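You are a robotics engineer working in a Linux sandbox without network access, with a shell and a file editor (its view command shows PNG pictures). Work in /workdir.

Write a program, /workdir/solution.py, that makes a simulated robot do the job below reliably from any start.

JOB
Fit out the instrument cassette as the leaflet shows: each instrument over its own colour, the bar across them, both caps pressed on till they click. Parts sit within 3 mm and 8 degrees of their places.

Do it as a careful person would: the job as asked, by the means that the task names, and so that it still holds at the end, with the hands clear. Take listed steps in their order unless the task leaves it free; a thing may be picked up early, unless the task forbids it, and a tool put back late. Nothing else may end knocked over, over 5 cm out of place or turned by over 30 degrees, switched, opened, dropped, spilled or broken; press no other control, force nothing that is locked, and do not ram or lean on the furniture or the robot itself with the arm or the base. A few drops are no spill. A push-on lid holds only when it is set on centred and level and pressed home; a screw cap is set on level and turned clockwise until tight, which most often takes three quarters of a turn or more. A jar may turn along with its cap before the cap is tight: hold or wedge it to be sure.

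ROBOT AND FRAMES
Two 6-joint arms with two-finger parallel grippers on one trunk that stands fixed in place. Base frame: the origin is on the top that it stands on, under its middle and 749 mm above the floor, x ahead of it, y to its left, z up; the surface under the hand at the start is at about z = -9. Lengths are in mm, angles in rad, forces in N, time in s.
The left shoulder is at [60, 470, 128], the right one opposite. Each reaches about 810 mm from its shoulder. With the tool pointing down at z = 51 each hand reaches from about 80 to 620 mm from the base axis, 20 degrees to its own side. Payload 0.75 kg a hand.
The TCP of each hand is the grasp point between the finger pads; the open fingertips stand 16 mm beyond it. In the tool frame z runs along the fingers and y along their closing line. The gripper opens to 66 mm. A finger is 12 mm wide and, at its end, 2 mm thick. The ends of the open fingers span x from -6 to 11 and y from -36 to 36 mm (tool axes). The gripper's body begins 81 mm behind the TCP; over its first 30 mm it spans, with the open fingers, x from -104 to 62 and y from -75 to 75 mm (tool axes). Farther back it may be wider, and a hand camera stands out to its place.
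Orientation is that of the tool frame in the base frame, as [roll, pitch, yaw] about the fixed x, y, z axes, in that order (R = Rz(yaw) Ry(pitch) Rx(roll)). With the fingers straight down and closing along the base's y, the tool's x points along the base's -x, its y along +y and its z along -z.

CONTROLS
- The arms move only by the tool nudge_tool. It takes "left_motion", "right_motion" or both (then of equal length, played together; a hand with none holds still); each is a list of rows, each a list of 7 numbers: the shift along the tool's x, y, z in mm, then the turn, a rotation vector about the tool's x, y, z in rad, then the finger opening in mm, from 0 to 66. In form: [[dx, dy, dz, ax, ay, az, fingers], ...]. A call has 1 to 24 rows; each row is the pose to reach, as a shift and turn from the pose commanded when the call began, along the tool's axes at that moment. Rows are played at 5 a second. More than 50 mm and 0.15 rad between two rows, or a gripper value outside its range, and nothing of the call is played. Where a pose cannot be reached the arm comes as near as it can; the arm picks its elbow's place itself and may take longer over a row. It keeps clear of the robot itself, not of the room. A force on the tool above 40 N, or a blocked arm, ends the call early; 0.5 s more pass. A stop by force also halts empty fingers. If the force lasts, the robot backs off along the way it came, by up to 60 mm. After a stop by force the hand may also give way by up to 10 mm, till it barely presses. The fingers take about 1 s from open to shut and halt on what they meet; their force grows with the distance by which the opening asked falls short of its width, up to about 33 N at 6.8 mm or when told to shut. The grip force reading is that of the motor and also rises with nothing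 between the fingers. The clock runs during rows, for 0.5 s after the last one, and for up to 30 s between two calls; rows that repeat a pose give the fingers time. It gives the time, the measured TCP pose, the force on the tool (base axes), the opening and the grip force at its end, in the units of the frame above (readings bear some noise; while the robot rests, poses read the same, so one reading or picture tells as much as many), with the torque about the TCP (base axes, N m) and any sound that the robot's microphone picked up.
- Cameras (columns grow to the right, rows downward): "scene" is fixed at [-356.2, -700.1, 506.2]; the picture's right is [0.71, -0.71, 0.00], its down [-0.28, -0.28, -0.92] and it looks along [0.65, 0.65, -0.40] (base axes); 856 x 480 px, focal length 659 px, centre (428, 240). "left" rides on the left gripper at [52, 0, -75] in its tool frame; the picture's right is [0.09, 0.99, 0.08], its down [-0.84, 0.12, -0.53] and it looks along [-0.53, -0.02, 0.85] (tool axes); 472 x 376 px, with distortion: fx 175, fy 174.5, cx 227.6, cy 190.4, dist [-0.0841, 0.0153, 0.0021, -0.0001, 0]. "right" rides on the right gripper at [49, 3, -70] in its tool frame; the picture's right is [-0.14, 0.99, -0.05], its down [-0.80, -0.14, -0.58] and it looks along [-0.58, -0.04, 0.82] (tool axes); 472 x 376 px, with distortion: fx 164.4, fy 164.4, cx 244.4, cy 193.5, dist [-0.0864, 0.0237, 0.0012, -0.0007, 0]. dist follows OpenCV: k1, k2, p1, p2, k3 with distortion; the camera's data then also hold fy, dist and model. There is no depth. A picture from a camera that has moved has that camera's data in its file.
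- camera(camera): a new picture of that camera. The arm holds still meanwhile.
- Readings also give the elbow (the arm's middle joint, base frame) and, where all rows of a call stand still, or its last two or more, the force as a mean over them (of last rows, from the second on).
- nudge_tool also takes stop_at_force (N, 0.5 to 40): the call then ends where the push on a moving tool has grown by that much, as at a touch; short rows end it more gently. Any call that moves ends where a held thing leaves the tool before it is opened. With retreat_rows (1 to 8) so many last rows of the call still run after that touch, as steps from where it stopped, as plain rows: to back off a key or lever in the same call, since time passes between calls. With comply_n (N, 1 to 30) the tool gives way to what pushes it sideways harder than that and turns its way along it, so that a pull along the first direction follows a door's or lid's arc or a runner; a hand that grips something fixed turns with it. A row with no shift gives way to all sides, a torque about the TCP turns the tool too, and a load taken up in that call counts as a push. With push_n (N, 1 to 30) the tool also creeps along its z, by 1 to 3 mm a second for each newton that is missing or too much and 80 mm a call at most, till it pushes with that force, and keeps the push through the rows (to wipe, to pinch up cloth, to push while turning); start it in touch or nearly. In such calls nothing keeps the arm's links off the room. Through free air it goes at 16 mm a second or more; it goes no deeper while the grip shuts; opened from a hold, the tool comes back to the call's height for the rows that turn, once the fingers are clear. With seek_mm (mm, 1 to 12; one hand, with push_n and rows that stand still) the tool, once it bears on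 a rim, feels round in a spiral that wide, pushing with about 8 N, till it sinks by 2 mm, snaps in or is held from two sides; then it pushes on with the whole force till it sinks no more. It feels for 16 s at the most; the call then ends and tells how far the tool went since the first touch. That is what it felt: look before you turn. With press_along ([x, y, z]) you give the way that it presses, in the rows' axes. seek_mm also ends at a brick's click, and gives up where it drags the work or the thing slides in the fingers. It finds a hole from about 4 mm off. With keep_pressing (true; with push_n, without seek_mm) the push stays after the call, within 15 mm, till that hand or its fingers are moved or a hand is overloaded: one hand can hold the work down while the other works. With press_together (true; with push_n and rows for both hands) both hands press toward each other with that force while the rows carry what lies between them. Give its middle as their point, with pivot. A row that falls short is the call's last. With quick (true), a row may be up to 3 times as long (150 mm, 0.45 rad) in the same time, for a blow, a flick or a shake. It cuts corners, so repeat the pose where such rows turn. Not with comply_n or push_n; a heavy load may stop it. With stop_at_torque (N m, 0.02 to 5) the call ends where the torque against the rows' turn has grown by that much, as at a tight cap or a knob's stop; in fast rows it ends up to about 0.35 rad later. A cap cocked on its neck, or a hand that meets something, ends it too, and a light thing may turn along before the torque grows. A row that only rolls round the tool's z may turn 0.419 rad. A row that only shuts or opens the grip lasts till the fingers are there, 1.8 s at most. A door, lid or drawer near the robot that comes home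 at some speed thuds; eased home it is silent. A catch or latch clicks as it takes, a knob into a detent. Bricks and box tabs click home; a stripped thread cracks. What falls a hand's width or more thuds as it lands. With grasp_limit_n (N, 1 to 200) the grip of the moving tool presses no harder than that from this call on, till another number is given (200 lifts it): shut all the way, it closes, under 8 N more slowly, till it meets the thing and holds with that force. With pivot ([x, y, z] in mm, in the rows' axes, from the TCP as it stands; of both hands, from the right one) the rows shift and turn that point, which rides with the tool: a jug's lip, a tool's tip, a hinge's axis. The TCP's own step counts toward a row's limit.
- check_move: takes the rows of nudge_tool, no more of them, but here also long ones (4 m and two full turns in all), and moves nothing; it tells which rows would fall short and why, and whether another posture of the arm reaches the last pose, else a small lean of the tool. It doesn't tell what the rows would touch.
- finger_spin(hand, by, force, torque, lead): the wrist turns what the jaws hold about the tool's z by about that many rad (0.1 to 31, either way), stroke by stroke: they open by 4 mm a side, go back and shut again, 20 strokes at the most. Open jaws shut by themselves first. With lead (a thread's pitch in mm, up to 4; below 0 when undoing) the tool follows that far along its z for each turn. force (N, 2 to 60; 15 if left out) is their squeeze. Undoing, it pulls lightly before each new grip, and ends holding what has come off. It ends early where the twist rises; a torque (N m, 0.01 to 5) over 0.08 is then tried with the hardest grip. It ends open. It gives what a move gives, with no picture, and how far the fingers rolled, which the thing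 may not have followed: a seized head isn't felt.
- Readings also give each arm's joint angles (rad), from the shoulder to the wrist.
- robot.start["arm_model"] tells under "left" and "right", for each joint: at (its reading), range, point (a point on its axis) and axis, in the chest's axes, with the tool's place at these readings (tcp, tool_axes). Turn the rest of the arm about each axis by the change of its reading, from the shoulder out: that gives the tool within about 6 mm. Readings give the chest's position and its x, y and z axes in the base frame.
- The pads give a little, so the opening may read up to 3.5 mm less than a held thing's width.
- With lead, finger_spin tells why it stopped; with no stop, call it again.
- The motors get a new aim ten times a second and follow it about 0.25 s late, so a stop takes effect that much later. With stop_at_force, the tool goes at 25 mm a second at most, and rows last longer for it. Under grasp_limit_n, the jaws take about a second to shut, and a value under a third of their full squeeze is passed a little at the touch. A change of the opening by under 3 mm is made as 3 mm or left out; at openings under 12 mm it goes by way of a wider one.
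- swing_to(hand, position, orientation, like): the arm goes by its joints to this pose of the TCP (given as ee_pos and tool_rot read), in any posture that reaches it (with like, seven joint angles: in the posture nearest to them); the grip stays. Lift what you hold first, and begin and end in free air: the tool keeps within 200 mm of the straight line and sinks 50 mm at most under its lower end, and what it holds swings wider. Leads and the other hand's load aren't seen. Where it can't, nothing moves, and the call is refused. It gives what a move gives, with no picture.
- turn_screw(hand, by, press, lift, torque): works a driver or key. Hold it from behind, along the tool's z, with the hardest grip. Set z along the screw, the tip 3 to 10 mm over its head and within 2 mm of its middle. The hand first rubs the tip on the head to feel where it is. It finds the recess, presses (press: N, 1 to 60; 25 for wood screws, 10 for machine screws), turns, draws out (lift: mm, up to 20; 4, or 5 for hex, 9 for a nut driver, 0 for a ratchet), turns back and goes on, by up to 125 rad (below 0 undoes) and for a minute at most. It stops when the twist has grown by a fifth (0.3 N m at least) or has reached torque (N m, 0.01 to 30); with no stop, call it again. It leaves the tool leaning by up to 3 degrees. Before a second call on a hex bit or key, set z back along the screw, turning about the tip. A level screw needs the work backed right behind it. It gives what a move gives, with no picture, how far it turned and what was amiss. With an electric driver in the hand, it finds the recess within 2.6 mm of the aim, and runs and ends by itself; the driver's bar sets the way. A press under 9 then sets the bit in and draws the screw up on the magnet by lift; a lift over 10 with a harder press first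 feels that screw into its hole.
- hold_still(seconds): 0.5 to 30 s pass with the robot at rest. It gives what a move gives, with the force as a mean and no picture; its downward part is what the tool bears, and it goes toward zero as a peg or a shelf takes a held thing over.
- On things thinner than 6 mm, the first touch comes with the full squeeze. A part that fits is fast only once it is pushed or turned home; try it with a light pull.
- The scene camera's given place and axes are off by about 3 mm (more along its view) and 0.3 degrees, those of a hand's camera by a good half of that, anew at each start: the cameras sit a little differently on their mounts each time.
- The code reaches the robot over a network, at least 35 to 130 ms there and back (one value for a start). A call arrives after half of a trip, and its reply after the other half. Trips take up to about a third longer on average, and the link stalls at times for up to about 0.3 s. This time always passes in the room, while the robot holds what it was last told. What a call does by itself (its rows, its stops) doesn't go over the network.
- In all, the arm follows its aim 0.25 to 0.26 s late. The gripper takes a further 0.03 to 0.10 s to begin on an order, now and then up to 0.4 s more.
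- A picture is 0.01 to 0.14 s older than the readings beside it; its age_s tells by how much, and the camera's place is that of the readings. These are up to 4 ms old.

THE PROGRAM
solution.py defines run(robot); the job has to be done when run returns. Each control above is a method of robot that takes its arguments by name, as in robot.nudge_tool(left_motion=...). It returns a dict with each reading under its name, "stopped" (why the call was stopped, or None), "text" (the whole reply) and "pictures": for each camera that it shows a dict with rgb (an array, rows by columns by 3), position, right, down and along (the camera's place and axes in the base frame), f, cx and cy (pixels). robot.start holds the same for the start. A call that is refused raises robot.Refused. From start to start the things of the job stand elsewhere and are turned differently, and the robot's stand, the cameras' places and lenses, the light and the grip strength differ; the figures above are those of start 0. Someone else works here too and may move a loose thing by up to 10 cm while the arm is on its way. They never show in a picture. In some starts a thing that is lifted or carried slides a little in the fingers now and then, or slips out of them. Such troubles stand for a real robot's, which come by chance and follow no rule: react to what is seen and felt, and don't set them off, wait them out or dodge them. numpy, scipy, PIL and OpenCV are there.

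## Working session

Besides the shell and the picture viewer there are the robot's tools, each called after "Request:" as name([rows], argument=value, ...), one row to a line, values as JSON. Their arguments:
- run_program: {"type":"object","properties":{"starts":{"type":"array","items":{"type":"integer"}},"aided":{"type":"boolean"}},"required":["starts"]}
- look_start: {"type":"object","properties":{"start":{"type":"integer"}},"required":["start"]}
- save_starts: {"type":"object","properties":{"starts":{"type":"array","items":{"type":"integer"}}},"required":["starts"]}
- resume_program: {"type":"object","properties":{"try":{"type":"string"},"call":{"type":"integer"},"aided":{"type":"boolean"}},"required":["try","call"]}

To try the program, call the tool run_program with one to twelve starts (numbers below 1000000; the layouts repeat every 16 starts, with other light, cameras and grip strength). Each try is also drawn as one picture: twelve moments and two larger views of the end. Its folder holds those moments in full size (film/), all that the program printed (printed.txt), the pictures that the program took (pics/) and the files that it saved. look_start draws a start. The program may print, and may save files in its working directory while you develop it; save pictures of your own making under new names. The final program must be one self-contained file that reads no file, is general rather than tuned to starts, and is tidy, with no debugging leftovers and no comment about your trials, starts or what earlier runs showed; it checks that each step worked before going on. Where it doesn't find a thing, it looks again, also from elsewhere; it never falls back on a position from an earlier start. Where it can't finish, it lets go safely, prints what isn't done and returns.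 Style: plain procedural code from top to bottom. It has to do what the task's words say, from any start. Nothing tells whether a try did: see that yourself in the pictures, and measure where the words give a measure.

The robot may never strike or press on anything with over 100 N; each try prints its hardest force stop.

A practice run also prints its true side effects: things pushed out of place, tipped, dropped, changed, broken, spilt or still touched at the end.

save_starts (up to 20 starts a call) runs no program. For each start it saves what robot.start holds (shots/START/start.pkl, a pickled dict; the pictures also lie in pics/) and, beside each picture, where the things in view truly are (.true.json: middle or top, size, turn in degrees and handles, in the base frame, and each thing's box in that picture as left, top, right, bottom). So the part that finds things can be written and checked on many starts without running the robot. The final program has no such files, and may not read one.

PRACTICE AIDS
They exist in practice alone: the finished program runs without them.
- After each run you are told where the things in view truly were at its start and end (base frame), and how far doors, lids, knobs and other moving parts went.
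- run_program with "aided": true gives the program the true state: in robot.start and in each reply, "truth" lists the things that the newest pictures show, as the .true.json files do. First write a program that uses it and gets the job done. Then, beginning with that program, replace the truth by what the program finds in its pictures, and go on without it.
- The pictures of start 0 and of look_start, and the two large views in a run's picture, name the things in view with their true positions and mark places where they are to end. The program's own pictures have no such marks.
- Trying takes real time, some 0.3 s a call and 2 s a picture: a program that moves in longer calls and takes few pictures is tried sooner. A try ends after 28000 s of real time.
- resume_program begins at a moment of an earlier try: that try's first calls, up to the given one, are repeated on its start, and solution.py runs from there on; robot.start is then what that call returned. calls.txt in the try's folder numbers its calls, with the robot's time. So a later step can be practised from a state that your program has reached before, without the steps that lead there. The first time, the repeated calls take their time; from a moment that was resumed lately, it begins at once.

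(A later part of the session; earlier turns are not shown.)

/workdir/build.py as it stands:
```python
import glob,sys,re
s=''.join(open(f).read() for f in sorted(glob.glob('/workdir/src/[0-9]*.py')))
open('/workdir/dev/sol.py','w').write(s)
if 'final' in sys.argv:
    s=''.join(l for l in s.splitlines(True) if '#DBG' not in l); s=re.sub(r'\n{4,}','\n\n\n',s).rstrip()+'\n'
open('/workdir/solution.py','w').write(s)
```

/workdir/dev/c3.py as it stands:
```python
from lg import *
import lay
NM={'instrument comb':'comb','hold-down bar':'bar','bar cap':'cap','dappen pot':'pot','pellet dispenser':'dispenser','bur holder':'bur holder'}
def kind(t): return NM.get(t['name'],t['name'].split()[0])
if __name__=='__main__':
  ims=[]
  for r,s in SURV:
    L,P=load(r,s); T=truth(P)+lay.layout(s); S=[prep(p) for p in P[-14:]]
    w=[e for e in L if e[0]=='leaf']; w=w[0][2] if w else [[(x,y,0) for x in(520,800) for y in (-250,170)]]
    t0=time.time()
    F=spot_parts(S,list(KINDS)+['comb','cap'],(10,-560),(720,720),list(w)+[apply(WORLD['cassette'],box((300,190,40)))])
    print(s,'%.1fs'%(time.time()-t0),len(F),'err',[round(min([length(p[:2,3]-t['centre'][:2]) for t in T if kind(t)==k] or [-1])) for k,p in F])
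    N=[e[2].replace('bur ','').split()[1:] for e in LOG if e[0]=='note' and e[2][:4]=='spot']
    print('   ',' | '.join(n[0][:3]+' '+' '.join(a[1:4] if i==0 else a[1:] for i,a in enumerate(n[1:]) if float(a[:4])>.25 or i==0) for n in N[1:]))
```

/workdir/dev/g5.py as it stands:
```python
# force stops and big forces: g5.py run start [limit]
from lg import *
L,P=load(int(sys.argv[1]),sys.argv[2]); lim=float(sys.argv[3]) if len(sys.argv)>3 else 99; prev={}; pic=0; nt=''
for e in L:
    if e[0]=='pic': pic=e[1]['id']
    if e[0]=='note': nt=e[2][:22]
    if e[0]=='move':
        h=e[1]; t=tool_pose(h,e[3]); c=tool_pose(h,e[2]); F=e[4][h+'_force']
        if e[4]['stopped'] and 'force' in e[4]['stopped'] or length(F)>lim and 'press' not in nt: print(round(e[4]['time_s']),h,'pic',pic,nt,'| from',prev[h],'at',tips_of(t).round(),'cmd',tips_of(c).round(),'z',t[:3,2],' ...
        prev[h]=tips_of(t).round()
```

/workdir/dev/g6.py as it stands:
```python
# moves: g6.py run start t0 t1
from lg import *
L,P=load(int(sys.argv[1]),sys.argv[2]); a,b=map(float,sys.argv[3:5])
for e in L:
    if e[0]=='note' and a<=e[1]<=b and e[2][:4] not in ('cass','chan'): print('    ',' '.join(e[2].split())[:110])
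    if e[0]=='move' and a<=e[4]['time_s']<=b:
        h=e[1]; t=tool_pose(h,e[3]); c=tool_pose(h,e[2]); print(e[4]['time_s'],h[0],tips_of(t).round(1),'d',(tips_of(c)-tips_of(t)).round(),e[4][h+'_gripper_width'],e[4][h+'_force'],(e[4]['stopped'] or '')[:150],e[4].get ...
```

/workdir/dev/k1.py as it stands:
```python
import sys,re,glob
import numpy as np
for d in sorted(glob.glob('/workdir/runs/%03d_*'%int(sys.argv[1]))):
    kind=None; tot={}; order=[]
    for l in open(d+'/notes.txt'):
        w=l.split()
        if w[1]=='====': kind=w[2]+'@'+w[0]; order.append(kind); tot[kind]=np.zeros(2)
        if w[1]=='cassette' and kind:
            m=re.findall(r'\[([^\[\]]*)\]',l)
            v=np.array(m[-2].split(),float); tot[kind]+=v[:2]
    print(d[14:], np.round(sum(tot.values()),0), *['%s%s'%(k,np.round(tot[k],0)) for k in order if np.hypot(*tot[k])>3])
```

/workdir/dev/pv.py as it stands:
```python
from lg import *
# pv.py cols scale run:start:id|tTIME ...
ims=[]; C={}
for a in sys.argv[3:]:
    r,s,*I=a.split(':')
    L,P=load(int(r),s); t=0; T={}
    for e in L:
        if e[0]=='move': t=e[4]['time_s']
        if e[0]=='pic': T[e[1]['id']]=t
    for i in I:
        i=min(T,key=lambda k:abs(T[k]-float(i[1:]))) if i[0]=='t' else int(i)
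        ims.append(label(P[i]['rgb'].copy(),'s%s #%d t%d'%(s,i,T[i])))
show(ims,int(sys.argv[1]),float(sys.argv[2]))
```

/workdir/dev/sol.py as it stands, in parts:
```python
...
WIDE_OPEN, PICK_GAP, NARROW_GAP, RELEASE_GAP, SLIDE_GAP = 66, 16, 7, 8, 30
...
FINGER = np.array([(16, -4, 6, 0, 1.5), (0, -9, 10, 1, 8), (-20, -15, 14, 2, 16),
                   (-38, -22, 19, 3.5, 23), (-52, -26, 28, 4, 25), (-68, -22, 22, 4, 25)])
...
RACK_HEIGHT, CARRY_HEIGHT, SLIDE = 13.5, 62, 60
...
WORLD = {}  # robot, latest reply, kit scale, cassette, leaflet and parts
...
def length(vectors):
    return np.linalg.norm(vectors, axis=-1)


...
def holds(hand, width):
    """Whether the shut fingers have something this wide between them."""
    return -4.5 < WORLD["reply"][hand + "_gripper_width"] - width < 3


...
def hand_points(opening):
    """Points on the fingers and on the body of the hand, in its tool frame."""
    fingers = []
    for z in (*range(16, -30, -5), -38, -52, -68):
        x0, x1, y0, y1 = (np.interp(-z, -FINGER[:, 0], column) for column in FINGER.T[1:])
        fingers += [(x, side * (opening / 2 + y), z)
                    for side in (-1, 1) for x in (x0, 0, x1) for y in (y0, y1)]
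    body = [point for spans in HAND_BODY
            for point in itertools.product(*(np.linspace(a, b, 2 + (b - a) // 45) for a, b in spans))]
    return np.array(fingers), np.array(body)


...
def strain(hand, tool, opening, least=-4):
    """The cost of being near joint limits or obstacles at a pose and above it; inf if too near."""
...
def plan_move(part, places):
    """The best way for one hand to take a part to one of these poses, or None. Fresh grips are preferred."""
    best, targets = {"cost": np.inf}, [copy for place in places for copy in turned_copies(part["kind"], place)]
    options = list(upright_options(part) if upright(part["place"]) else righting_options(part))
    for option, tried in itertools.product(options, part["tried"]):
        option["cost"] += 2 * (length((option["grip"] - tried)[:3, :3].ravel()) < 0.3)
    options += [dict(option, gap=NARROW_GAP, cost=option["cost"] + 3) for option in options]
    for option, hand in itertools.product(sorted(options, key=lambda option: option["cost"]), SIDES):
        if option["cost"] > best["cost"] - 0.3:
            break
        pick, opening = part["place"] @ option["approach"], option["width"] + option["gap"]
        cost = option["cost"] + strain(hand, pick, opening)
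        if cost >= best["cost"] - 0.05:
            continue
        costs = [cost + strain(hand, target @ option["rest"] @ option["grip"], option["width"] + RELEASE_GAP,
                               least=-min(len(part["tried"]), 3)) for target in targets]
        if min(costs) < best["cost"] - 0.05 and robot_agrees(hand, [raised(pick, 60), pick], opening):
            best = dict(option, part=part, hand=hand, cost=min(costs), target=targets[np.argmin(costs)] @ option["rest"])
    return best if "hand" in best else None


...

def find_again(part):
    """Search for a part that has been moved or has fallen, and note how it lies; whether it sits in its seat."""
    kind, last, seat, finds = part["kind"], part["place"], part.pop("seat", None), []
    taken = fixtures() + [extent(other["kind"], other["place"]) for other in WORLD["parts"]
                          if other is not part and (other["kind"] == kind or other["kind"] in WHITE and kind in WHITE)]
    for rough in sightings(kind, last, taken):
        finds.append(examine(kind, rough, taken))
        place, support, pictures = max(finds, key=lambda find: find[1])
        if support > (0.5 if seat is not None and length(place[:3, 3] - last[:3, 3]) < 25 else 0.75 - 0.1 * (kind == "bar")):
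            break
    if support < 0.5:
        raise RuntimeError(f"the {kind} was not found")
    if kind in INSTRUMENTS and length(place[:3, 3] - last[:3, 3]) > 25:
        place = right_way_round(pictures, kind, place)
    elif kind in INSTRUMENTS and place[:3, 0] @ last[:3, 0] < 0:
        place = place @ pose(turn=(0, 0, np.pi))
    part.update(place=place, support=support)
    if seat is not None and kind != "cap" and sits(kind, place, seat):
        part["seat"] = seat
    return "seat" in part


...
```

Request:
run_program(starts=[35,38], aided=true)

```text
start 35: the program ran to its end; ended at 2345 s after 1561 calls; force stops 0; side effects: none; picture: runs/032_start35/film.png
truly, at the start (base frame, mm): instrument comb middle [351.0, -366.0, 9.0], turned -177.0 degrees; instrument comb middle [175.0, -315.0, 9.0], turned 2.0 degrees; red mirror middle [318.0, 378.0, 17.0], turned -112.0 degrees; orange probe middle [350.0, 540.0, 18.0], turned -109.0 degrees; yellow explorer middle [270.0, 309.0, 18.0], turned 71.0 degrees; green scaler middle [309.0, 424.0, 18.0], turned -109.0 degrees; blue plugger middle [336.0, 502.0, 18.0], turned -109.0 degrees; purple burnisher middle [322.0, 464.0, 18.0], turned -109.0 degrees; black excavator middle [282.0, 347.0, 18.0], turned -109.0 degrees; dappen pot middle [176.0, -133.0, 15.0], turned 163.0 degrees; bur holder middle [165.0, -204.0, 19.0], turned 17.0 degrees; pellet dispenser middle [393.0, -183.0, 15.0], turned 41.0 degrees; hold-down bar middle [390.0, -278.0, 4.0], turned -11.0 degrees; bar cap middle [497.0, 35.0, 6.0], turned -37.0 degrees; bar cap middle [225.0, 218.0, 6.0], turned -88.0 degrees; instrument cassette middle [358.0, 60.0, 22.0], turned -92.0 degrees
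truly, at the end (base frame, mm): instrument comb middle [288.0, 182.0, 13.0], turned 141.0 degrees; instrument comb middle [248.0, 131.0, 13.0], turned -39.0 degrees; red mirror middle [333.0, 112.0, 18.0], turned -36.0 degrees; orange probe middle [310.0, 127.0, 18.0], turned 142.0 degrees; yellow explorer middle [291.0, 142.0, 18.0], turned 142.0 degrees; green scaler middle [270.0, 158.0, 18.0], turned 142.0 degrees; blue plugger middle [249.0, 175.0, 18.0], turned 142.0 degrees; purple burnisher middle [228.0, 192.0, 18.0], turned 142.0 degrees; dappen pot middle [121.0, 201.0, 19.0], turned -45.0 degrees; bur holder middle [156.0, 246.0, 23.0], turned 141.0 degrees; pellet dispenser middle [191.0, 290.0, 19.0], turned 51.0 degrees; hold-down bar middle [268.0, 157.0, 30.0], turned -39.0 degrees; bar cap middle [168.0, -65.0, 6.0], turned -119.0 degrees; bar cap middle [393.0, 142.0, 10.0], turned 2.0 degrees; instrument rest middle [311.0, 426.0, 11.0], turned -109.0 degrees; model molar middle [308.0, -490.0, 28.0], turned -95.0 degrees
Trying again: the cassette is not where it was
Trying again: the cap is not where it was
Trying again: the cassette is not where it was
Trying again: the fingers missed the cap
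Trying again: the cap is not where it was
Trying again: the cap is not where it was
Trying again: the fingers did not get round the cap
FAILED the cap could not be fitted
FAILED the cassette was not found
The cassette is fitted out.

start 38: the program ran to its end; ended at 8302 s after 4994 calls; force stops 2, the hardest at 40 N; side effects: none; picture: runs/032_start38/film.png
truly, at the start (base frame, mm): instrument comb middle [507.0, -302.0, 9.0], turned 148.0 degrees; instrument comb middle [188.0, -258.0, 9.0], turned -28.0 degrees; red mirror middle [356.0, 332.0, 17.0], turned -98.0 degrees; orange probe middle [372.0, 448.0, 17.0], turned -98.0 degrees; yellow explorer middle [344.0, 254.0, 17.0], turned 82.0 degrees; green scaler middle [367.0, 409.0, 17.0], turned 82.0 degrees; blue plugger middle [378.0, 486.0, 17.0], turned -98.0 degrees; purple burnisher middle [361.0, 371.0, 17.0], turned -98.0 degrees; black excavator middle [350.0, 293.0, 17.0], turned -98.0 degrees; dappen pot middle [140.0, -66.0, 15.0], turned 102.0 degrees; bur holder middle [158.0, 10.0, 18.0], turned -82.0 degrees; pellet dispenser middle [403.0, -169.0, 15.0], turned -82.0 degrees; hold-down bar middle [390.0, -217.0, 5.0], turned 12.0 degrees; bar cap middle [488.0, 445.0, 6.0], turned 149.0 degrees; bar cap middle [455.0, 262.0, 6.0], turned 103.0 degrees; instrument cassette middle [348.0, 72.0, 21.0], turned -92.0 degrees
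truly, at the end (base frame, mm): instrument comb middle [366.0, 90.0, 12.0], turned -81.0 degrees; instrument comb middle [303.0, 79.0, 12.0], turned 99.0 degrees; red mirror middle [324.0, 159.0, 17.0], turned 99.0 degrees; orange probe middle [328.0, 133.0, 17.0], turned -81.0 degrees; yellow explorer middle [332.0, 109.0, 17.0], turned -80.0 degrees; green scaler middle [336.0, 84.0, 17.0], turned -81.0 degrees; blue plugger middle [339.0, 59.0, 17.0], turned -81.0 degrees; purple burnisher middle [343.0, 35.0, 17.0], turned -81.0 degrees; black excavator middle [376.0, 105.0, 28.0], turned -82.0 degrees; dappen pot middle [409.0, -43.0, 18.0], turned -20.0 degrees; bur holder middle [355.0, -51.0, 22.0], turned 98.0 degrees; pellet dispenser middle [302.0, -59.0, 18.0], turned -172.0 degrees; hold-down bar middle [385.0, -7.0, 31.0], turned 80.0 degrees; bar cap middle [320.0, 184.0, 43.0], turned 54.0 degrees; bar cap middle [350.0, -15.0, 43.0], turned 25.0 degrees; model molar middle [309.0, -466.0, 27.0], turned -92.0 degrees
Trying again: the fingers did not get round the comb
Trying again: the right arm cannot reach that far
Trying again: the fingers did not get round the comb
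Trying again: the fingers did not get round the comb
Trying again: the red does not go into its place
Trying again: the red does not go into its place
Trying again: the red does not go into its place
Trying again: the red does not go into its place
Trying again: the black is not where it was
Trying again: the fingers did not get round the black
Trying again: the fingers did not get round the black
Trying again: the fingers did not get round the black
Trying again: the fingers did not get round the black
Trying again: the fingers did not get round the black
Trying again: the black is not where it was
Trying again: the fingers did not get round the black
Trying again: the fingers did not get round the black
FAILED the black could not be fitted
Trying again: the dispenser is not where it was
Trying again: the bar is not where it was
Trying again: the bar has moved
Trying again: the bar is not where it was
Trying again: the fingers missed the bar
Trying again: the bar is not where it was
Trying again: the bar has moved
FAILED the bar could not be fitted
Trying again: the fingers did not get round the cap
Trying again: the fingers did not get round the cap
The cassette is fitted out.
```

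```bash
cd /workdir/dev; python3 k1.py 32; python3 sm.py 32 35 | cut -c1-230 | sed 's/!the [a-z]* arm stopped.*/DROP/; s/!the [a-z]* hand lost.*/DROP/'
```

```text
032_start35 [-38. -87.] cap@1278[-13.  21.] cap@1338[-81. -55.] cap@1526[5. 6.] cap@1686[6. 1.] cap@1760[-2. -6.] cap@2158[ 45. -47.] cap@2242[ 2. -4.]
032_start38 [ 13. -13.] red@700[-10. -18.] red@800[-3. -9.] red@912[9. 3.] red@1022[13.  4.] bar@5914[-2.  6.] cap@8073[4. 0.]
start 35 2345 cpu 236.45
comb 161 refu1 r1.8 o99 n95 h95-95 ch1 DROP
comb 189 L40(247 -249 6 0.0 -1.0 -0.0 96) r31.4 o90 n90 h76-76 ch1
comb 243 L48(180 -313 0 -0.0 0.0 1.0 99) r1.7 o98 n98 h93-85 ch1 hops1 d-1/0 C59 0.5 -0.0 0.5 2 4 2 s96
comb 305 r1.2 o98 n99 h93-93 ch1 DROP
comb 331 L64(369 -352 0 -0.0 -0.0 1.0 99) r1.5 o99 n98 h93-82 ch1 hops1 d-1/-0 C75 0.6 -0.4 -0.2 2 -5 1 s97
red  402 l2.0 o98 n89 h85-85 ch1 DROP
red  427 L80(336 370 14 0.2 0.0 1.0 91) refu6 l4.4 o97 n92 h81-50 ch2 hops1 d2/-2 C91 -0.8 -0.1 0.6 -0 2 -17 s84
yell 512 l0.7 o98 n91 h75-75 ch1 DROP
yell 540 L104(317 237 26 -0.1 -0.0 1.0 98) l0.7 o98 n97 h71-57 ch1 hops1 d-0/0 C115 0.7 -0.8 1.2 -0 0 2 s89
blac 682 l1.6 o91 n90 h93-93 ch1 thud DROP
blac 709 L144(341 261 0 0.0 0.0 1.0 91) l2.2 o96 n96 h94-37 ch1 hops1 d0/1 C155 0.3 -0.4 0.2 -0 5 2 s66
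disp 766 r0.6 o97 n93 h69-69 ch1 DROP
disp 793 L160(431 -142 13 -0.0 -1.0 -0.0 83) refu6 r30.0 o81 n85 h62-62 ch1
disp 847 L168(161 -58 0 -0.0 0.0 1.0 92) r0.6 o98 n94 h75-75 ch1 hops1 d0/0 C178 -0.2 -0.4 0.7 10 2 16 s89
bur  910 r0.0 o95 n95 h86-86 ch1 DROP
bur  935 L183(165 -202 0 -0.0 0.0 1.0 94) r0.0 o89 n93 h74-64 ch1 hops1 d-2/-2 C193 0.4 -0.3 -0.7 1 17 -12 s92
pot  993 r0.5 o96 n96 h79-79 ch1 thud DROP
pot  1021 L198(284 -141 0 -0.0 0.0 1.0 96) refu6 r0.5 o89 n83 h76-76 ch1 hops1 d0/0 C208 -0.2 0.2 -0.1 0 17 -0 s95
bar  1084 r1.6 o98 n88 h84-84 ch1 DROP
bar  1099 L213(404 -166 0 -0.0 -0.0 1.0 92) r1.6 o78 n77 h85-57 ch2 hops1 d1/-0 C224 -0.5 0.5 1.5 -5 -11 1 s60
cap  1179 l0.3 o87 n86 h69-69 ch1 DROP
cap  1206 L229(289 186 3 0.0 0.0 1.0 74) L233(289 187 3 -0.0 0.0 1.0 79) l5.2 o84 n75 h23-23 ch2 NOCAS NOCAS NOCAS NOCAS !the cassette is not where it was
cap  1291 L245(292 187 3 0.0 -0.0 1.0 75) l1.1 o82 n70 h44-44 ch1 DROP
cap  1345 L253(359 175 3 -0.0 0.0 1.0 72) L271(179 267 13 0.0 1.0 -0.0 53) L275(359 175 4 -0.0 -0.1 1.0 81) l77.0 o86 n86
cap  1529 L284(393 139 3 -0.0 -0.0 1.0 70) L302(393 139 3 0.0 0.0 1.0 65) L306(284 243 9 -0.0 1.0 0.0 46) L310(393 139 3 -0.0 0.0 1.0 84) o51 NOCAS NOCAS !the cap is not where it was
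cap  1689 L316(198 264 49 -0.0 1.0 -0.0 77) L320(395 138 3 -0.1 0.1 1.0 82) l12.8 o88 n91 h75-70 ch1 NOCAS NOCAS NOCAS NOCAS !the cassette is not where it was
cap  1775 L332(203 273 46 -0.0 1.0 -0.0 78) L336(395 139 4 -0.1 0.0 1.0 89) l11.8 o96 n74 !the fingers missed the cap
cap  1847 L345(393 141 3 -0.0 0.0 1.0 74) L363(244 356 9 0.0 -1.0 0.0 79) L367(110 203 9 0.0 1.0 0.0 64) L371(252 310 9 0.0 -1.0 0.0 63) L375(393 141 3 -0.0 -0.0 1.0 87) o62 NOCAS NOCAS !the cap is not where it was
cap  2028 L383(392 141 3 -0.0 0.0 1.0 69) L401(256 267 48 0.0 1.0 0.0 76) L405(393 141 3 0.0 -0.0 1.0 80) o50 NOCAS NOCAS !the cap is not where it was
cap  2161 L412(206 131 21 0.0 1.0 -0.1 83) L416(393 142 3 -0.1 0.0 1.0 83) l0.6 o91 n90 NOCAS !the fingers did not get round the cap
cap  2226 l1.2 o87 n75 h66-66 ch1 DROP
cap  2260 L428(493 -69 9 0.0 -1.0 0.0 90) r47.0 o93 n84 h68-68 ch1 NOCAS NOCAS
cap  2333 NOCAS NOCAS NOCAS NOCAS
```

View /workdir/runs/032_start35/film.png

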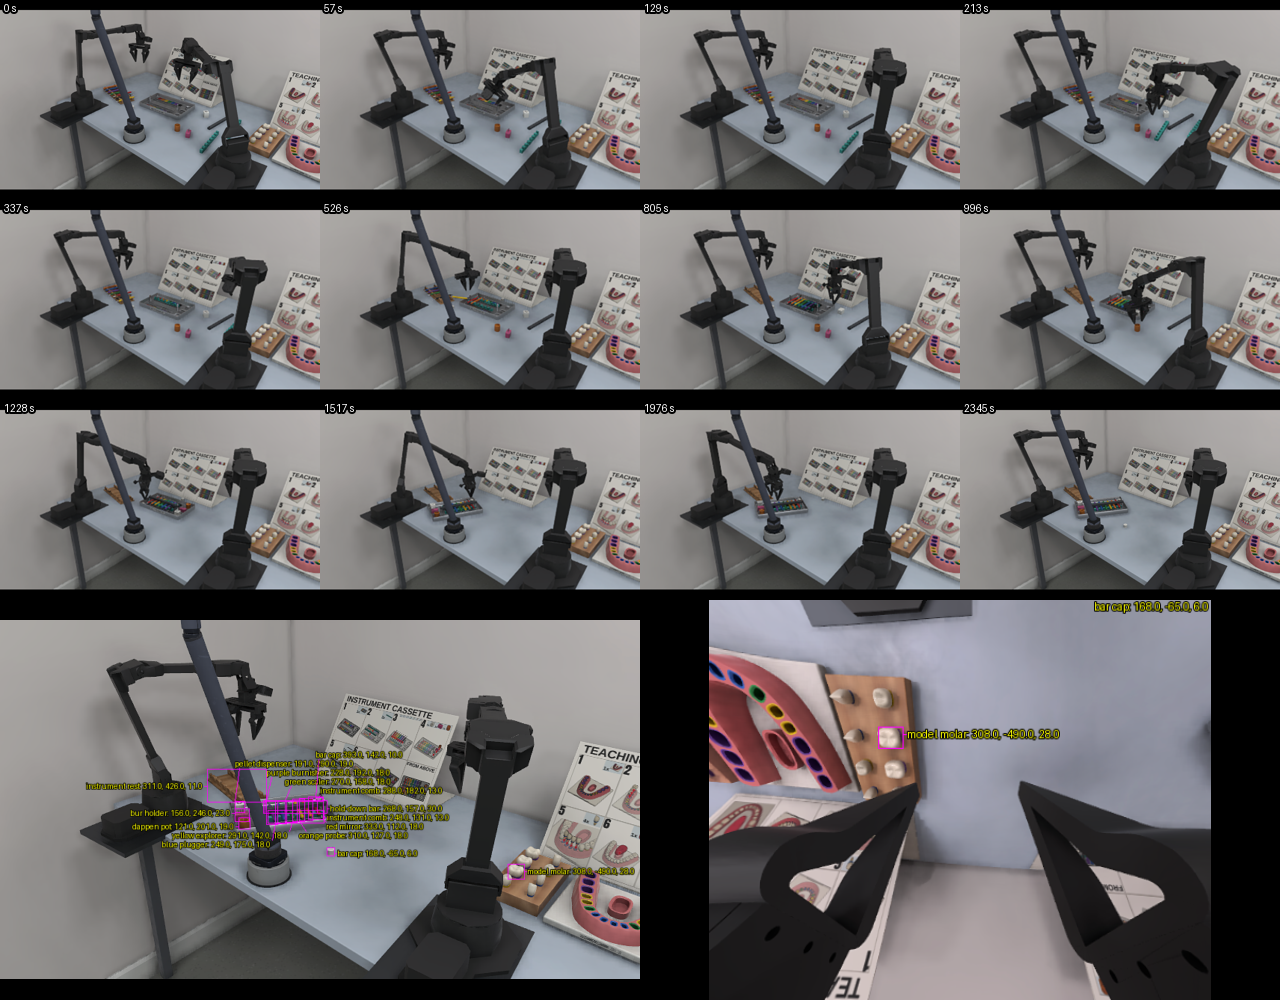

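```bash
cd /workdir/dev; python3 sm.py 32 38 | cut -c1-200 | sed 's/!the [a-z]* arm stopped.*/DROP/; s/!the [a-z]* hand lost.*/DROP/; s/the fingers //; s/NOCAS/N/g' | head -48; python3 g6.py 32 35 1214 1232; python3 g5.py 32 38
```

```text
start 38 8302 cpu 1118.06
comb 161 r1.8 o98 n92 h90-90 ch1 DROP
comb 181 L40(443 -146 23 -0.1 -1.0 -0.1 43) L44(468 -75 14 -0.1 -1.0 0.1 89) refu2 r32.8 o93 n92 !did not get round the comb
comb 283 L51(470 -74 14 -0.1 -1.0 0.1 89) refu2 r33.8 o90 n90 h80-80 ch1 !the right arm cannot reach that far
comb 343 L59(470 -72 14 -0.1 -1.0 0.1 89) refu2 r34.0 o94 n89 !did not get round the comb
comb 392 L66(473 -70 14 -0.1 -1.0 0.1 89) refu2 r34.1 o92 n95 !did not get round the comb
comb 442 L73(474 -69 14 -0.1 -1.0 0.1 88) refu2 r34.4 o93 n93 h76-76 ch1
comb 493 L81(161 115 0 -0.0 0.0 1.0 96) l0.0 o99 n96 h91-83 ch1 hops2 d-0/-0 C92 0.5 -0.0 -0.1 -7 -2 -2 s92
comb 564 r1.1 o98 n94 h90-90 ch1 DROP
comb 590 L97(272 -148 6 -0.1 -0.0 1.0 96) L101(272 -149 6 -0.1 0.0 1.0 96) refu6 r1.1 o91 n85 h88-77 ch2 hops1 d3/-2 C112 -0.6 0.6 0.5 -4 -4 1 s93
red  687 l1.7 o97 n97 h92-92 ch1 DROP
red  711 L117(373 285 23 0.0 0.0 1.0 94) l6.0 o89 n92 h82-63 ch4 hops12 d3/-2 d1/1 d-0/-0 d2/-1 d1/1 !the red does not go into its place
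red  822 L137(374 284 23 -0.0 -0.0 1.0 95) l8.0 o98 n92 h81-62 ch4 hops12 d1/-1 d1/-1 d-0/0 d2/-1 !the red does not go into its place
red  934 L156(375 285 23 -0.0 0.0 1.0 92) l5.4 o92 n90 h91-65 ch6 hops12 !the red does not go into its place
red  1039 L171(378 283 23 0.0 0.0 1.0 92) l8.7 o88 n87 h80-66 ch5 hops12 !the red does not go into its place
red  1151 L186(378 279 23 0.0 0.0 1.0 92) l9.7 o91 n84 h71-59 ch1 hops1 d-1/-0 C197 0.3 -0.8 1.4 0 -13 11 s79
yell 1244 l0.8 o96 n94 h87-87 ch1 DROP
yell 1281 L210(392 167 23 0.1 0.0 1.0 93) l8.1 o93 n88 h78-52 ch1 hops1 d-0/-0 C221 -1.0 -0.2 1.1 -0 -2 -8 s95
blac 1447 o65 !the black is not where it was
blac 1449 L248(360 287 13 0.0 -0.0 1.0 80) l1.8 o84 n89 h90-90 ch1 DROP
blac 1498 L256(421 139 19 0.0 0.0 1.0 61) L260(434 7 0 -0.0 0.0 1.0 56) L278(400 280 6 -0.1 0.0 1.0 71) L282(419 423 0 0.0 0.0 1.0 69) L286(359 99 21 -0.1 0.0 1.0 66) L290(456 -643 0 -0.0 -0.0 1.0 74)
blac 1883 L335(453 -739 0 -0.0 -0.0 1.0 70) L353(433 28 17 0.1 -0.0 1.0 58) L357(360 99 21 0.1 -0.0 1.0 70) L361(360 99 21 0.1 0.0 1.0 65) L365(360 99 20 0.1 0.0 1.0 70) L369(374 99 24 -0.1 0.0 1.0 68
blac 2262 L410(454 -723 0 -0.0 0.0 1.0 65) L428(456 -642 0 -0.0 -0.0 1.0 79) L432(453 -763 0 -0.0 -0.0 1.0 77) refu6 r4.1 o78 n59 !did not get round the black
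blac 2403 L439(455 -671 0 0.0 -0.0 1.0 68) L443(452 -776 0 0.0 0.0 1.0 65) L461(373 100 22 -0.1 0.0 1.0 67) L465(419 421 11 -0.0 -0.0 1.0 66) L469(405 309 6 -0.0 0.0 1.0 67) L473(455 -640 18 -0.4 -0.0
blac 2803 L518(453 -739 0 0.0 0.0 1.0 72) L536(456 -642 0 -0.0 -0.0 1.0 77) L540(453 -763 0 -0.0 -0.0 1.0 71) L544(374 100 23 0.1 0.0 1.0 65) L548(360 99 21 0.1 0.0 1.0 66) L566(360 99 21 0.1 -0.0 1.0
blac 3165 L589(455 -679 0 0.0 -0.0 1.0 66) L593(452 -776 0 -0.0 -0.0 1.0 66) L611(453 -646 36 -0.3 -0.0 0.9 81) L615(454 -740 0 -0.0 -0.0 1.0 74) L619(433 19 20 0.2 -0.0 1.0 62) L623(360 99 21 0.1 -0.
blac 3576 L667(360 99 21 0.1 0.0 1.0 67) L685(400 280 7 -0.0 0.0 1.0 66) L689(420 425 0 0.0 0.0 1.0 71) L693(455 -643 14 -0.3 -0.0 0.9 84) L697(453 -761 0 -0.0 -0.0 1.0 71) L701(361 99 20 -0.1 0.0 1.0
blac 3966 L746(454 -739 0 -0.0 0.0 1.0 66) L764(411 303 0 -0.0 -0.0 1.0 62) L768(419 419 13 -0.1 -0.0 1.0 76) l7.1 o80 n48 !did not get round the black
disp 4126 o31 !the dispenser is not where it was
disp 4130 L776(380 -130 0 0.0 -0.0 1.0 90) r0.5 o97 n82 h69-69 ch1 DROP
disp 4187 L784(358 -138 12 -0.0 1.0 -0.0 83) refu2 r30.1 o69 n94 h51-51 ch0
disp 4243 L792(183 -118 0 -0.0 0.0 1.0 95) r0.5 o98 n95 h84-74 ch2 hops1 d1/1 C802 -0.4 -0.4 0.9 4 16 -8 s94
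bur  4295 r0.0 o88 n84 h74-74 ch1 DROP
bur  4329 L807(307 18 31 0.0 -1.0 0.1 72) L811(301 -7 35 -0.0 1.0 -0.1 86) refu2 l30.3 o68 n83 h58-58 ch1
bur  4419 L819(209 -12 0 -0.0 0.0 1.0 87) r0.0 o91 n92 h72-47 ch1 hops1 d-1/-2 C829 0.4 -0.7 -0.4 1 5 -19 s80
pot  4476 r0.5 o94 n96 h84-84 ch1 DROP
pot  4501 L834(214 45 13 0.0 1.0 0.0 92) L838(214 45 13 0.0 1.0 0.0 85) l35.2 o80 n86 h75-75 ch1
pot  4580 L846(171 105 0 0.0 0.0 1.0 90) refu9 r0.7 o89 n81 h84-67 ch1 hops1 d-0/-0 C856 -0.3 0.2 -0.1 8 -5 0 s93
bar  4641 o28 !the bar is not where it was
bar  4643 L859(369 -169 0 0.0 -0.0 1.0 92) r1.3 o83 n85 h85-85 ch1 DROP
bar  4695 L867(372 -61 11 0.0 1.0 -0.0 28) L885(383 626 1 -0.0 0.0 1.0 51) L889(329 626 0 -0.0 0.0 1.0 49) L893(253 40 11 -0.0 1.0 -0.0 45) L897(259 60 9 -0.1 0.0 1.0 42) L901(461 627 7 -0.0 1.0 -0.0 
bar  5120 L942(253 23 11 -0.0 1.0 0.0 48) L946(263 26 13 -0.0 -0.0 1.0 56) L964(396 625 1 -0.0 -0.0 1.0 47) L968(466 623 1 -0.0 -0.0 1.0 50) L972(107 631 5 0.1 -0.0 1.0 42) L976(385 -6 31 -0.0 -1.0 -0
bar  5475 L1007(429 67 21 0.0 0.0 1.0 66) o44 !the bar is not where it was
bar  5508 L1013(428 69 22 0.0 0.0 1.0 61) L1031(359 627 0 -0.0 -0.0 1.0 49) L1035(499 621 0 0.0 0.0 1.0 49) L1039(387 -4 42 0.1 0.0 1.0 54) L1043(263 27 13 -0.0 0.0 1.0 64) L1061(249 58 11 0.0 1.0 -0.
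bar  5922 L1088(262 87 15 -0.0 0.0 1.0 47) L1092(263 81 16 0.0 0.0 1.0 53) L1110(434 78 21 0.0 0.0 1.0 56) L1114(372 626 2 -0.0 0.0 1.0 51) L1118(446 624 1 -0.0 -0.0 1.0 50) L1122(432 97 20 0.0 0.0 1.
bar  6255 L1149(271 26 19 0.0 -0.0 1.0 57) L1167(433 624 2 0.0 -0.0 1.0 46) L1171(404 624 1 -0.0 0.0 1.0 48) L1175(434 75 22 0.0 0.0 1.0 56) L1179(432 94 21 0.0 0.0 1.0 52) L1183(434 76 22 0.0 0.0 1.0
bar  6662 L1223(260 24 11 -0.0 1.0 0.0 52) L1227(264 57 4 -0.0 -0.0 1.0 45) L1245(434 79 21 0.0 0.0 1.0 55) L1249(405 625 2 -0.0 -0.0 1.0 53) L1253(476 623 0 -0.0 -0.0 1.0 47) L1257(155 634 0 -0.0 -0.
bar  7132 L1306(260 24 11 -0.0 1.0 0.0 52) L1310(270 26 9 -0.1 -0.0 1.0 54) L1328(352 626 2 -0.0 0.0 1.0 52) L1332(430 624 2 -0.0 -0.0 1.0 50) L1336(260 25 11 -0.0 1.0 -0.0 48) L1340(270 26 14 -0.0 -0
1215.9 l [292.7 264.5  85.5] d [ 4. -4.  3.] 66.0 [-9.1, 7.0, -1.8]  
1219.9 l [243.1 151.9  95.6] d [ 2. -5.  5.] 66.0 [-2.9, 11.7, -0.4]  
     lies 229 [289.69 186.87 3.88] [0. 0. 1.] 0.74
1228.3 l [253.3 130.3  91.5] d [ 2. -3.  4.] 66.0 [-5.7, 12.7, -2.4]  
5470 left pic 1005 spot bar 0.26@168,462  | from [272. 309. 200.] at [170. 382. 135.] cmd [170. 382. 135.] z [-0.05  0.05 -1.  ] x [-0.01 -1.  ] F [-2.5, 1.5, -7.5] stopped in row 13
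6251 left pic 1147 spot bar 0.31@169,462  | from [268. 308. 193.] at [171. 382. 135.] cmd [171. 382. 135.] z [-0.05  0.04 -1.  ] x [-0.01 -1.  ] F [-1.3, -1.4, -3.5] stopped in row 12
```

```bash
cd /workdir/dev; awk '$1>=711 && $1<=1175' ../runs/032_start38/notes.txt | grep "plan\|hop\|down\|grip\|SETB" | tr -s ' ' | cut -c1-130 | awk 'NR<22 || /plan|grip|SETB/ || (NR>44 && NR<51)'; awk '$1>=940 && $1<=990' ../runs/032_start38/notes.txt | grep "held\|chang" | tr -s ' ' | cut -c1-130;  python3 pv.py 3 0.9 32:38:123:125:128:162:164:167
```

```text
732 plan left 5.97 [14.71 2.3 13.77] [-0.17 -0.29 -0.94] [-0.99 0.05 0.16]
742 grip 9.7 10.67 [-0. -0.3 0.01]
754 hop 0 [0. 0.] [ 2.07 -2.53 7.76 2.07 -3.18 8.62] [ 5. -0.1 13. ]
757 hop 1 [-0.83 1.14] [0.62 0.84 2.08 0.62 0.88 2.07] [ 2.5 -1.7 5.8]
758 down [ 2.77 -0.5 2.68 2.67 -1.79 -1.73] [ 4.2 2.3 14.1]
762 hop 2 [-1.08 0.8 ] [-0.82 -4.22 9.31 -0.82 -4.49 9.96] [ 3. -2.8 17. ]
766 hop 3 [-0.75 2.54] [ 2.81 -1.82 9.4 2.8 -1.72 10.89] [ 4.9 -4.3 14.1]
769 hop 4 [-2.36 2.91] [ 0.17 -3.56 9.78 0.15 -2.95 11.22] [ 2.6 -3.3 15.6]
773 hop 5 [-1.53 2.62] [-0.14 -2.84 10.18 -0.15 -2.93 11.67] [ 5.4 -4.4 14.5]
777 hop 6 [-2.06 3.84] [0.59 2.5 5.76 0.59 2.61 6.49] [ 3.6 -1.7 9.6]
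778 down [3.74 1.36 1.18 3.74 0.42 0.94] [ 5.8 -0.5 10.1]
782 hop 7 [-2.62 1.42] [-1.88 0.16 3.5 -1.88 -0.11 4.04] [ 4.8 -2. 7. ]
782 down [ 3.5 0.19 -0.07 3.48 -2.01 -0.15] [ 0.7 0.6 12.5]
786 hop 8 [-0.54 2.33] [ 0.17 -3.25 10.08 0.17 -3.15 11.13] [ 2.7 -2.3 12.9]
790 hop 9 [-2.37 3.47] [1.2 2.04 4.13 1.19 2.9 5.05] [ 3.4 -1.7 9.6]
791 down [ 3.89 1.36 1.66 3.85 0.24 -0.99] [ 4.7 -2.1 12. ]
795 hop 10 [-1.61 1. ] [-0.89 -4.33 9.96 -0.89 -3.92 10.51] [ 3.5 -3.5 14.5]
798 hop 11 [-1.17 4.35] [1.48 1.84 5. 1.48 2.12 5.7 ] [ 4.2 -2.8 9.3]
800 down [5.01 1.04 0.65 5. 0.37 1.44] [ 8. -2.1 15.7]
800 SETBACK the red does not go into its place
843 plan left 7.98 [14.71 2.3 13.77] [-0.17 -0.29 -0.94] [-0.99 0.05 0.16]
855 grip 9.7 10.67 [ 0.25 -0.62 -0.95]
912 SETBACK the red does not go into its place
959 plan left 5.36 [-2.71 1.16 14.03] [ 0.17 -0.15 -0.97] [0.99 0.03 0.17]
969 grip 9.7 10.67 [-0.28 1.02 1.03]
991 hop 3 [-1.4 2.27] [-0.19 -0.33 12.86 -0.19 -0.13 13.89] [-5.1 7. 21.2]
995 hop 4 [-1.82 2.27] [ 0.07 0.05 12.53 0.06 -0.03 13.97] [-3. 4.3 23.7]
999 hop 5 [-0.95 1.94] [ 1.2 0.43 12.03 1.19 -0.12 13.72] [ 1.5 2.6 29.2]
1003 hop 6 [-2.01 2.94] [-1.49 1.06 13.3 -1.49 0.73 14.43] [-0.6 2.8 26.3]
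1006 hop 7 [-1.74 1.2 ] [-0.51 -0.97 12.94 -0.52 -1.31 14.28] [ 1.8 1.8 29.9]
1010 hop 8 [-0.21 2.57] [-0.31 0.61 13.28 -0.31 0.31 14. ] [ 3.1 -1.3 29.7]
1022 SETBACK the red does not go into its place
1066 plan left 8.7 [14.71 2.3 13.77] [-0.17 -0.29 -0.94] [ 0.99 -0.05 -0.16]
1078 grip 9.9 10.67 [-0.13 0.72 0.94]
1133 SETBACK the red does not go into its place
1174 plan left 9.67 [ 9.03 0.78 13.65] [-0.56 -0.12 -0.82] [-0.83 0.08 0.56]
971 held 162 [-0.96 0.01 -1.34 -0. 28.76 -6.17] 0.77 0.91
971 changed
976 held 163 [-0.22 0.05 0.19 0. -1.09 1.26] 0.66 0.65
978 held 164 [-0.26 -0.03 -1.29 0. 23.44 -1. ] 0.68 0.67
985 held 165 [ 0.36 -0. -0.2 0. 86.49 -7.16] 0.43 0.74
985 changed
```

View /workdir/v/a.png

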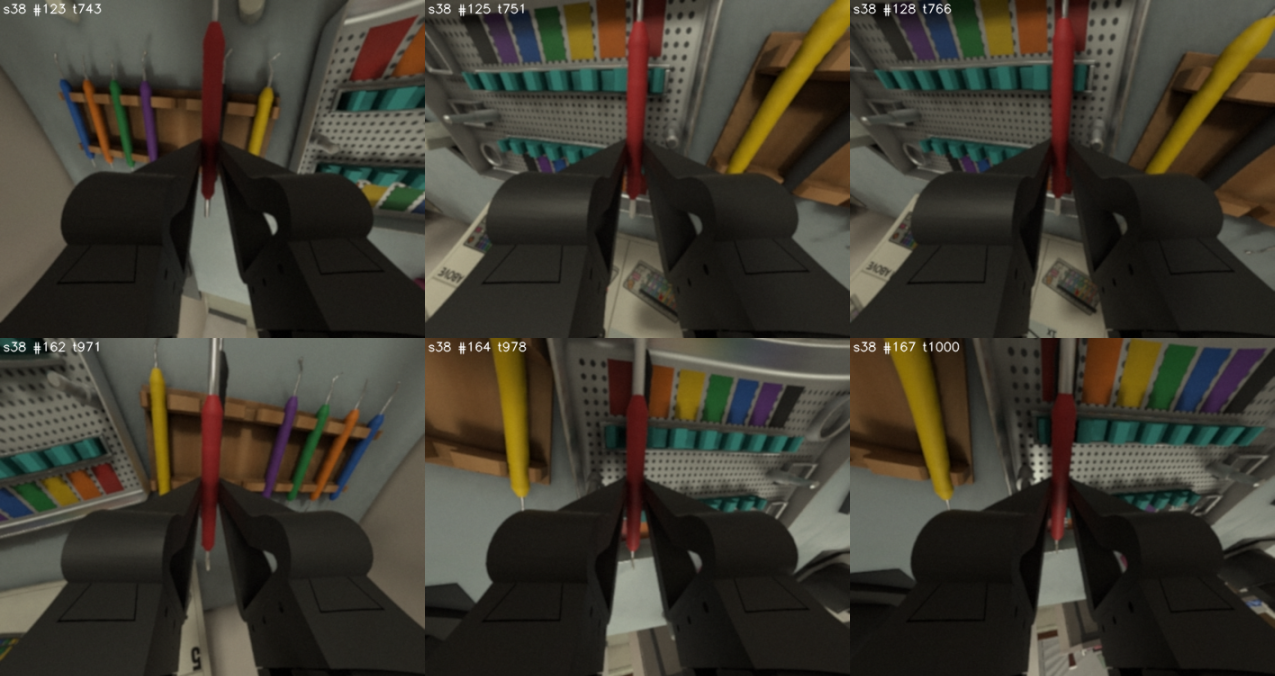

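```bash
cd /workdir/dev; awk '$1>=1206 && $1<=1350' ../runs/032_start35/notes.txt | grep "plan\|hop\|down\|grip\|SETB\|settle\|cassette\|held" | tr -s ' ' | cut -c1-150;  python3 pv.py 3 0.9 32:35:237:238:239:250:251:279
```

```text
1206 cassette 228 (array([0, 0]), array([-33., -2.]), 169) [np.int64(134)] [-0.27 -0.2 -0.09] [-0.57 -1.12 1.16]
1252 plan left 5.23 [ 0. 0. 19.] [ 0. 0. -1.] [-0.5 -0.87 0. ]
1262 settle 1 [0.22 0.33 0.73]
1264 settle 1 [-0.28 -0.39 0.29]
1270 grip 22.5 19.65 [-0.25 1.17 0.88]
1272 held 239 [ 4.32 -0.38 -7.32 -34.15 4.85 0. ] 0.33 0.23
1274 held 240 [ 1.8 -0.89 -3.1 -67.84 -28.55 0. ] 0.2 0.37
1274 no cassette 240
1275 held 241 [ 1.04 -0.88 -2.18 -81.67 -80.08 0. ] 0.23 0.55
1275 no cassette 241
1276 held 242 [ -2.71 -0.38 2.74 -11.66 -120.88 0. ] 0.32 0.83
1276 no cassette 242
1278 held 243 [ -0.81 -0.43 0.94 48.29 -18.55 0. ] 0.85 0.83
1278 no cassette 243
1278 SETBACK the cassette is not where it was
1291 cassette 244 (array([ 1, -4]), array([-28., -4.]), 121) [np.int64(97)] [-12.7 20.84 -0.23] [ -1.84 -0.36 124.48]
1318 plan left 1.11 [ 0. 0. 19.] [ 0. 0. -1.] [ 1. -0. 0.]
1323 settle 1 [-0.23 -0.28 0.93]
1324 settle 1 [ 0.19 -0.46 0.93]
1330 grip 22.3 19.65 [ 0.53 0.47 -0.59]
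1332 held 251 [ 0.14 -0.64 -3.32 -41.75 -30.04 -0. ] 0.16 0.44
1338 SETBACK the left hand lost its part
1345 cassette 252 (array([11, 8]), array([7., 8.]), 40) [np.int64(37)] [-81.15 -55.3 3.12] [ 0.42 0.69 -660.76]
```

View /workdir/v/a.png

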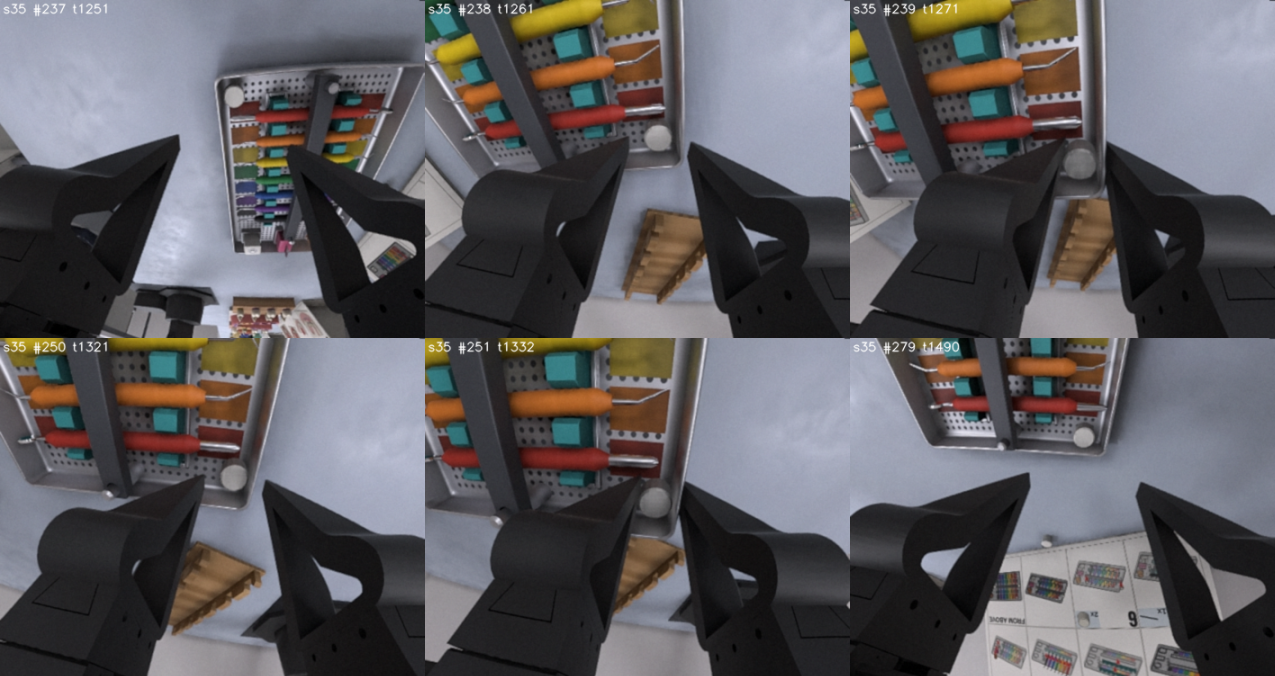

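```bash
cd /workdir && grep -h " grip " runs/02[5-9]*/notes.txt runs/03*/notes.txt | awk '{printf "%.1f\n", int(($3-$4)*2+100)/2-50}' | sort -n | uniq -c | tr '\n' ';'; python3 - <<'EOF'
import sys
sys.path.insert(0,'/workdir/dev'); from ed import *
sub('20','- width < 3','- width < 1.8')
sub('50','''    for z in (*range(16, -30, -5), -38, -52, -68):
        x0, x1, y0, y1 = (np.interp(-z, -FINGER[:, 0], column) for column in FINGER.T[1:])
        fingers += [(x, side * (opening / 2 + y), z)
                    for side in (-1, 1) for x in (x0, 0, x1) for y in (y0, y1)]
''','''    for z in (*range(16, -30, -5), -38, -52, -68):
        spans = np.reshape([np.interp(-z, -FINGER[:, 0], column) for column in FINGER.T[1:]], (2, 2))
        xs, ys = (np.linspace(a, b, 2 + int((b - a) / (7 if z > -30 else 20))) for a, b in spans)
        fingers += [(x, side * (opening / 2 + y), z) for side in (-1, 1) for x in xs for y in ys]
''')
sub('65','''        pick, opening = part["place"] @ option["approach"], option["width"] + option["gap"]
        cost = option["cost"] + strain(hand, pick, opening)
        if cost >= best["cost"] - 0.05:
            continue
        costs = [cost + strain(hand, target @ option["rest"] @ option["grip"], option["width"] + RELEASE_GAP,
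                               least=-min(len(part["tried"]), 3)) for target in targets]
''','''        pick, width, opening = part["place"] @ option["approach"], option["width"], option["width"] + option["gap"]
        if option["cost"] + strain(hand, pick, opening) >= best["cost"] - 0.05:
            continue
        cost = option["cost"] + max(strain(hand, pick, closing) for closing in np.linspace(opening, width + 1, 3))
        costs = [cost + strain(hand, target @ option["rest"] @ option["grip"], width + RELEASE_GAP,
                               least=0 if len(part["tried"]) < 4 else -3) for target in targets]
''')
sub('68','''        place, support, pictures = max(finds, key=lambda find: find[1])
        if support > (0.5 if seat is not None and length(place[:3, 3] - last[:3, 3]) < 25 else 0.75 - 0.1 * (kind == "bar")):
            break
''','''        place, support, pictures = max(finds, key=lambda find: find[1] - surprise(find[0], last))
        at_seat = seat is not None and length(place[:3, 3] - last[:3, 3]) < 25
        if support - surprise(place, last) > (0.5 if at_seat else 0.75 - 0.1 * (kind == "bar")):
            break
''','''def find_again(part):''','''def surprise(place, last):
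    """How much less a match counts for lying far from where the part was last seen."""
    return max(length(place[:3, 3] - last[:3, 3]) - 130, 0) / 700


def find_again(part):''')
EOF
python3 build.py; cd dev; (python3 f5.py 0 > /tmp/a.txt & python3 f5.py 1 > /tmp/b.txt; wait); cat /tmp/a.txt /tmp/b.txt
```

```text
      1 -12.5;      8 -2.0;    111 -1.5;    161 -1.0;     17 -0.5;      3 0.0;      2 0.5;      2 2.5;      1 5.0;5 pot r6.9 rm4/3 ln0.15;
8
15
18
20 comb r3.3 rm5/15 ln0.00; comb l6.0 rm1/15 ln0.15;
25 disp r4.6 rm2/3 ln0.00; cap r5.2 rm5/6 ln0.15;
27 bur  r36.3 rm2/12 ln0.00;
30 comb r3.1 rm15/15 ln0.00; bar r3.3 rm15/4 ln0.00;Traceback (most recent call last):
  File "/workdir/dev/f5.py", line 16, in <module>
    for t,g in ((p['place']@b['approach'],b['gap']),(b['target']@b['grip'],RELEASE_GAP)): rm.append(min(clearance(b['hand'],raised(t,h),b['width']+g) for h in (0,8,16,30)))
                                          ~^^^^^^^
KeyError: 'gap'
```

```bash
cd /workdir/dev; python3 - <<'EOF'
s=open('f5.py').read()
s=s.replace("        for t,g in","        if 'way' in b: o.append(k+' SLIDE'); continue\n        for t,g in")
s=s.replace("for h in (0,8,16,30)))","for h in (30,16,8,0))); o+=[WORLD['tight']]*(rm[-1]<2.5)")
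open('f5.py','w').write(s)
EOF
(python3 f5.py 0 > /tmp/a.txt & python3 f5.py 1 > /tmp/b.txt; wait); cat /tmp/a.txt /tmp/b.txt | tr -s ' '; python3 sm.py 25 20 25 | cut -c1-150
```

```text
start 20 749 cpu 46.39
comb 200 refu4 l4.8 o97 n94 h84-81 ch2 hops1 d-1/3 C51 0.6 0.6 0.0 -1 1 2 s94
oran 278 trav-14 trav-14 l1.0 o93 n93 h78-59 ch1 hops1 d1/1 C67 1.5 -0.7 0.5 -0 1 -3 s93
yell 311 trav-6 trav-6 l1.0 o98 n91 h78-59 ch1 hops1 d0/0 C75 0.2 -1.4 0.7 0 0 -3 s87
purp 421 trav-3 trav-3 l1.0 o97 n92 h89-47 ch1 hops1 d1/1 C99 0.8 -0.7 0.5 0 -1 -1 s84
start 25 814 cpu 65.29
comb 207 r0.4 o98 n97 h92-76 ch2 hops4 d4/-1 d1/2 C53 0.8 -0.6 0.1 -2 -2 -0 s90
blac 460 l4.6 o90 n89 h92-46 ch1 hops1 d0/0 C110 -1.4 -0.3 1.1 -0 -3 -6 s59
bar  618 o68 !the bar is not where it was
bar  624 L134(291 -294 0 -0.0 -0.0 1.0 94) r1.2 o85 n95 h89-49 ch1 hops1 d0/0 C145 1.0 -1.0 -0.4 9 9 -2 s48
cap  694 l0.3 o89 n3 !the cap has moved
cap  703 L149(455 316 0 0.0 0.0 1.0 93) l0.3 o91 n86 h68-68 ch1 hops1 d1/1 P9:18N snapTraceback (most recent call last):
  File "/workdir/dev/f5.py", line 17, in <module>
    for t,g in ((p['place']@b['approach'],b['gap']),(b['target']@b['grip'],RELEASE_GAP)): rm.append(min(clearance(b['hand'],raised(t,h),b['width']+g) for h in (30,16,8,0))); o+=[WORLD['tight']]*(rm[-1]<2.5)
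                                                                                                                                                                                 ~~~~~~~~~~~~~~~~^^~~~~~~~~~~~
TypeError: can't multiply sequence by non-int of type 'numpy.bool'
Traceback (most recent call last):
  File "/workdir/dev/f5.py", line 17, in <module>
    for t,g in ((p['place']@b['approach'],b['gap']),(b['target']@b['grip'],RELEASE_GAP)): rm.append(min(clearance(b['hand'],raised(t,h),b['width']+g) for h in (30,16,8,0))); o+=[WORLD['tight']]*(rm[-1]<2.5)
                                                                                                                                                                                 ~~~~~~~~~~~~~~~~^^~~~~~~~~~~~
TypeError: can't multiply sequence by non-int of type 'numpy.bool'
```

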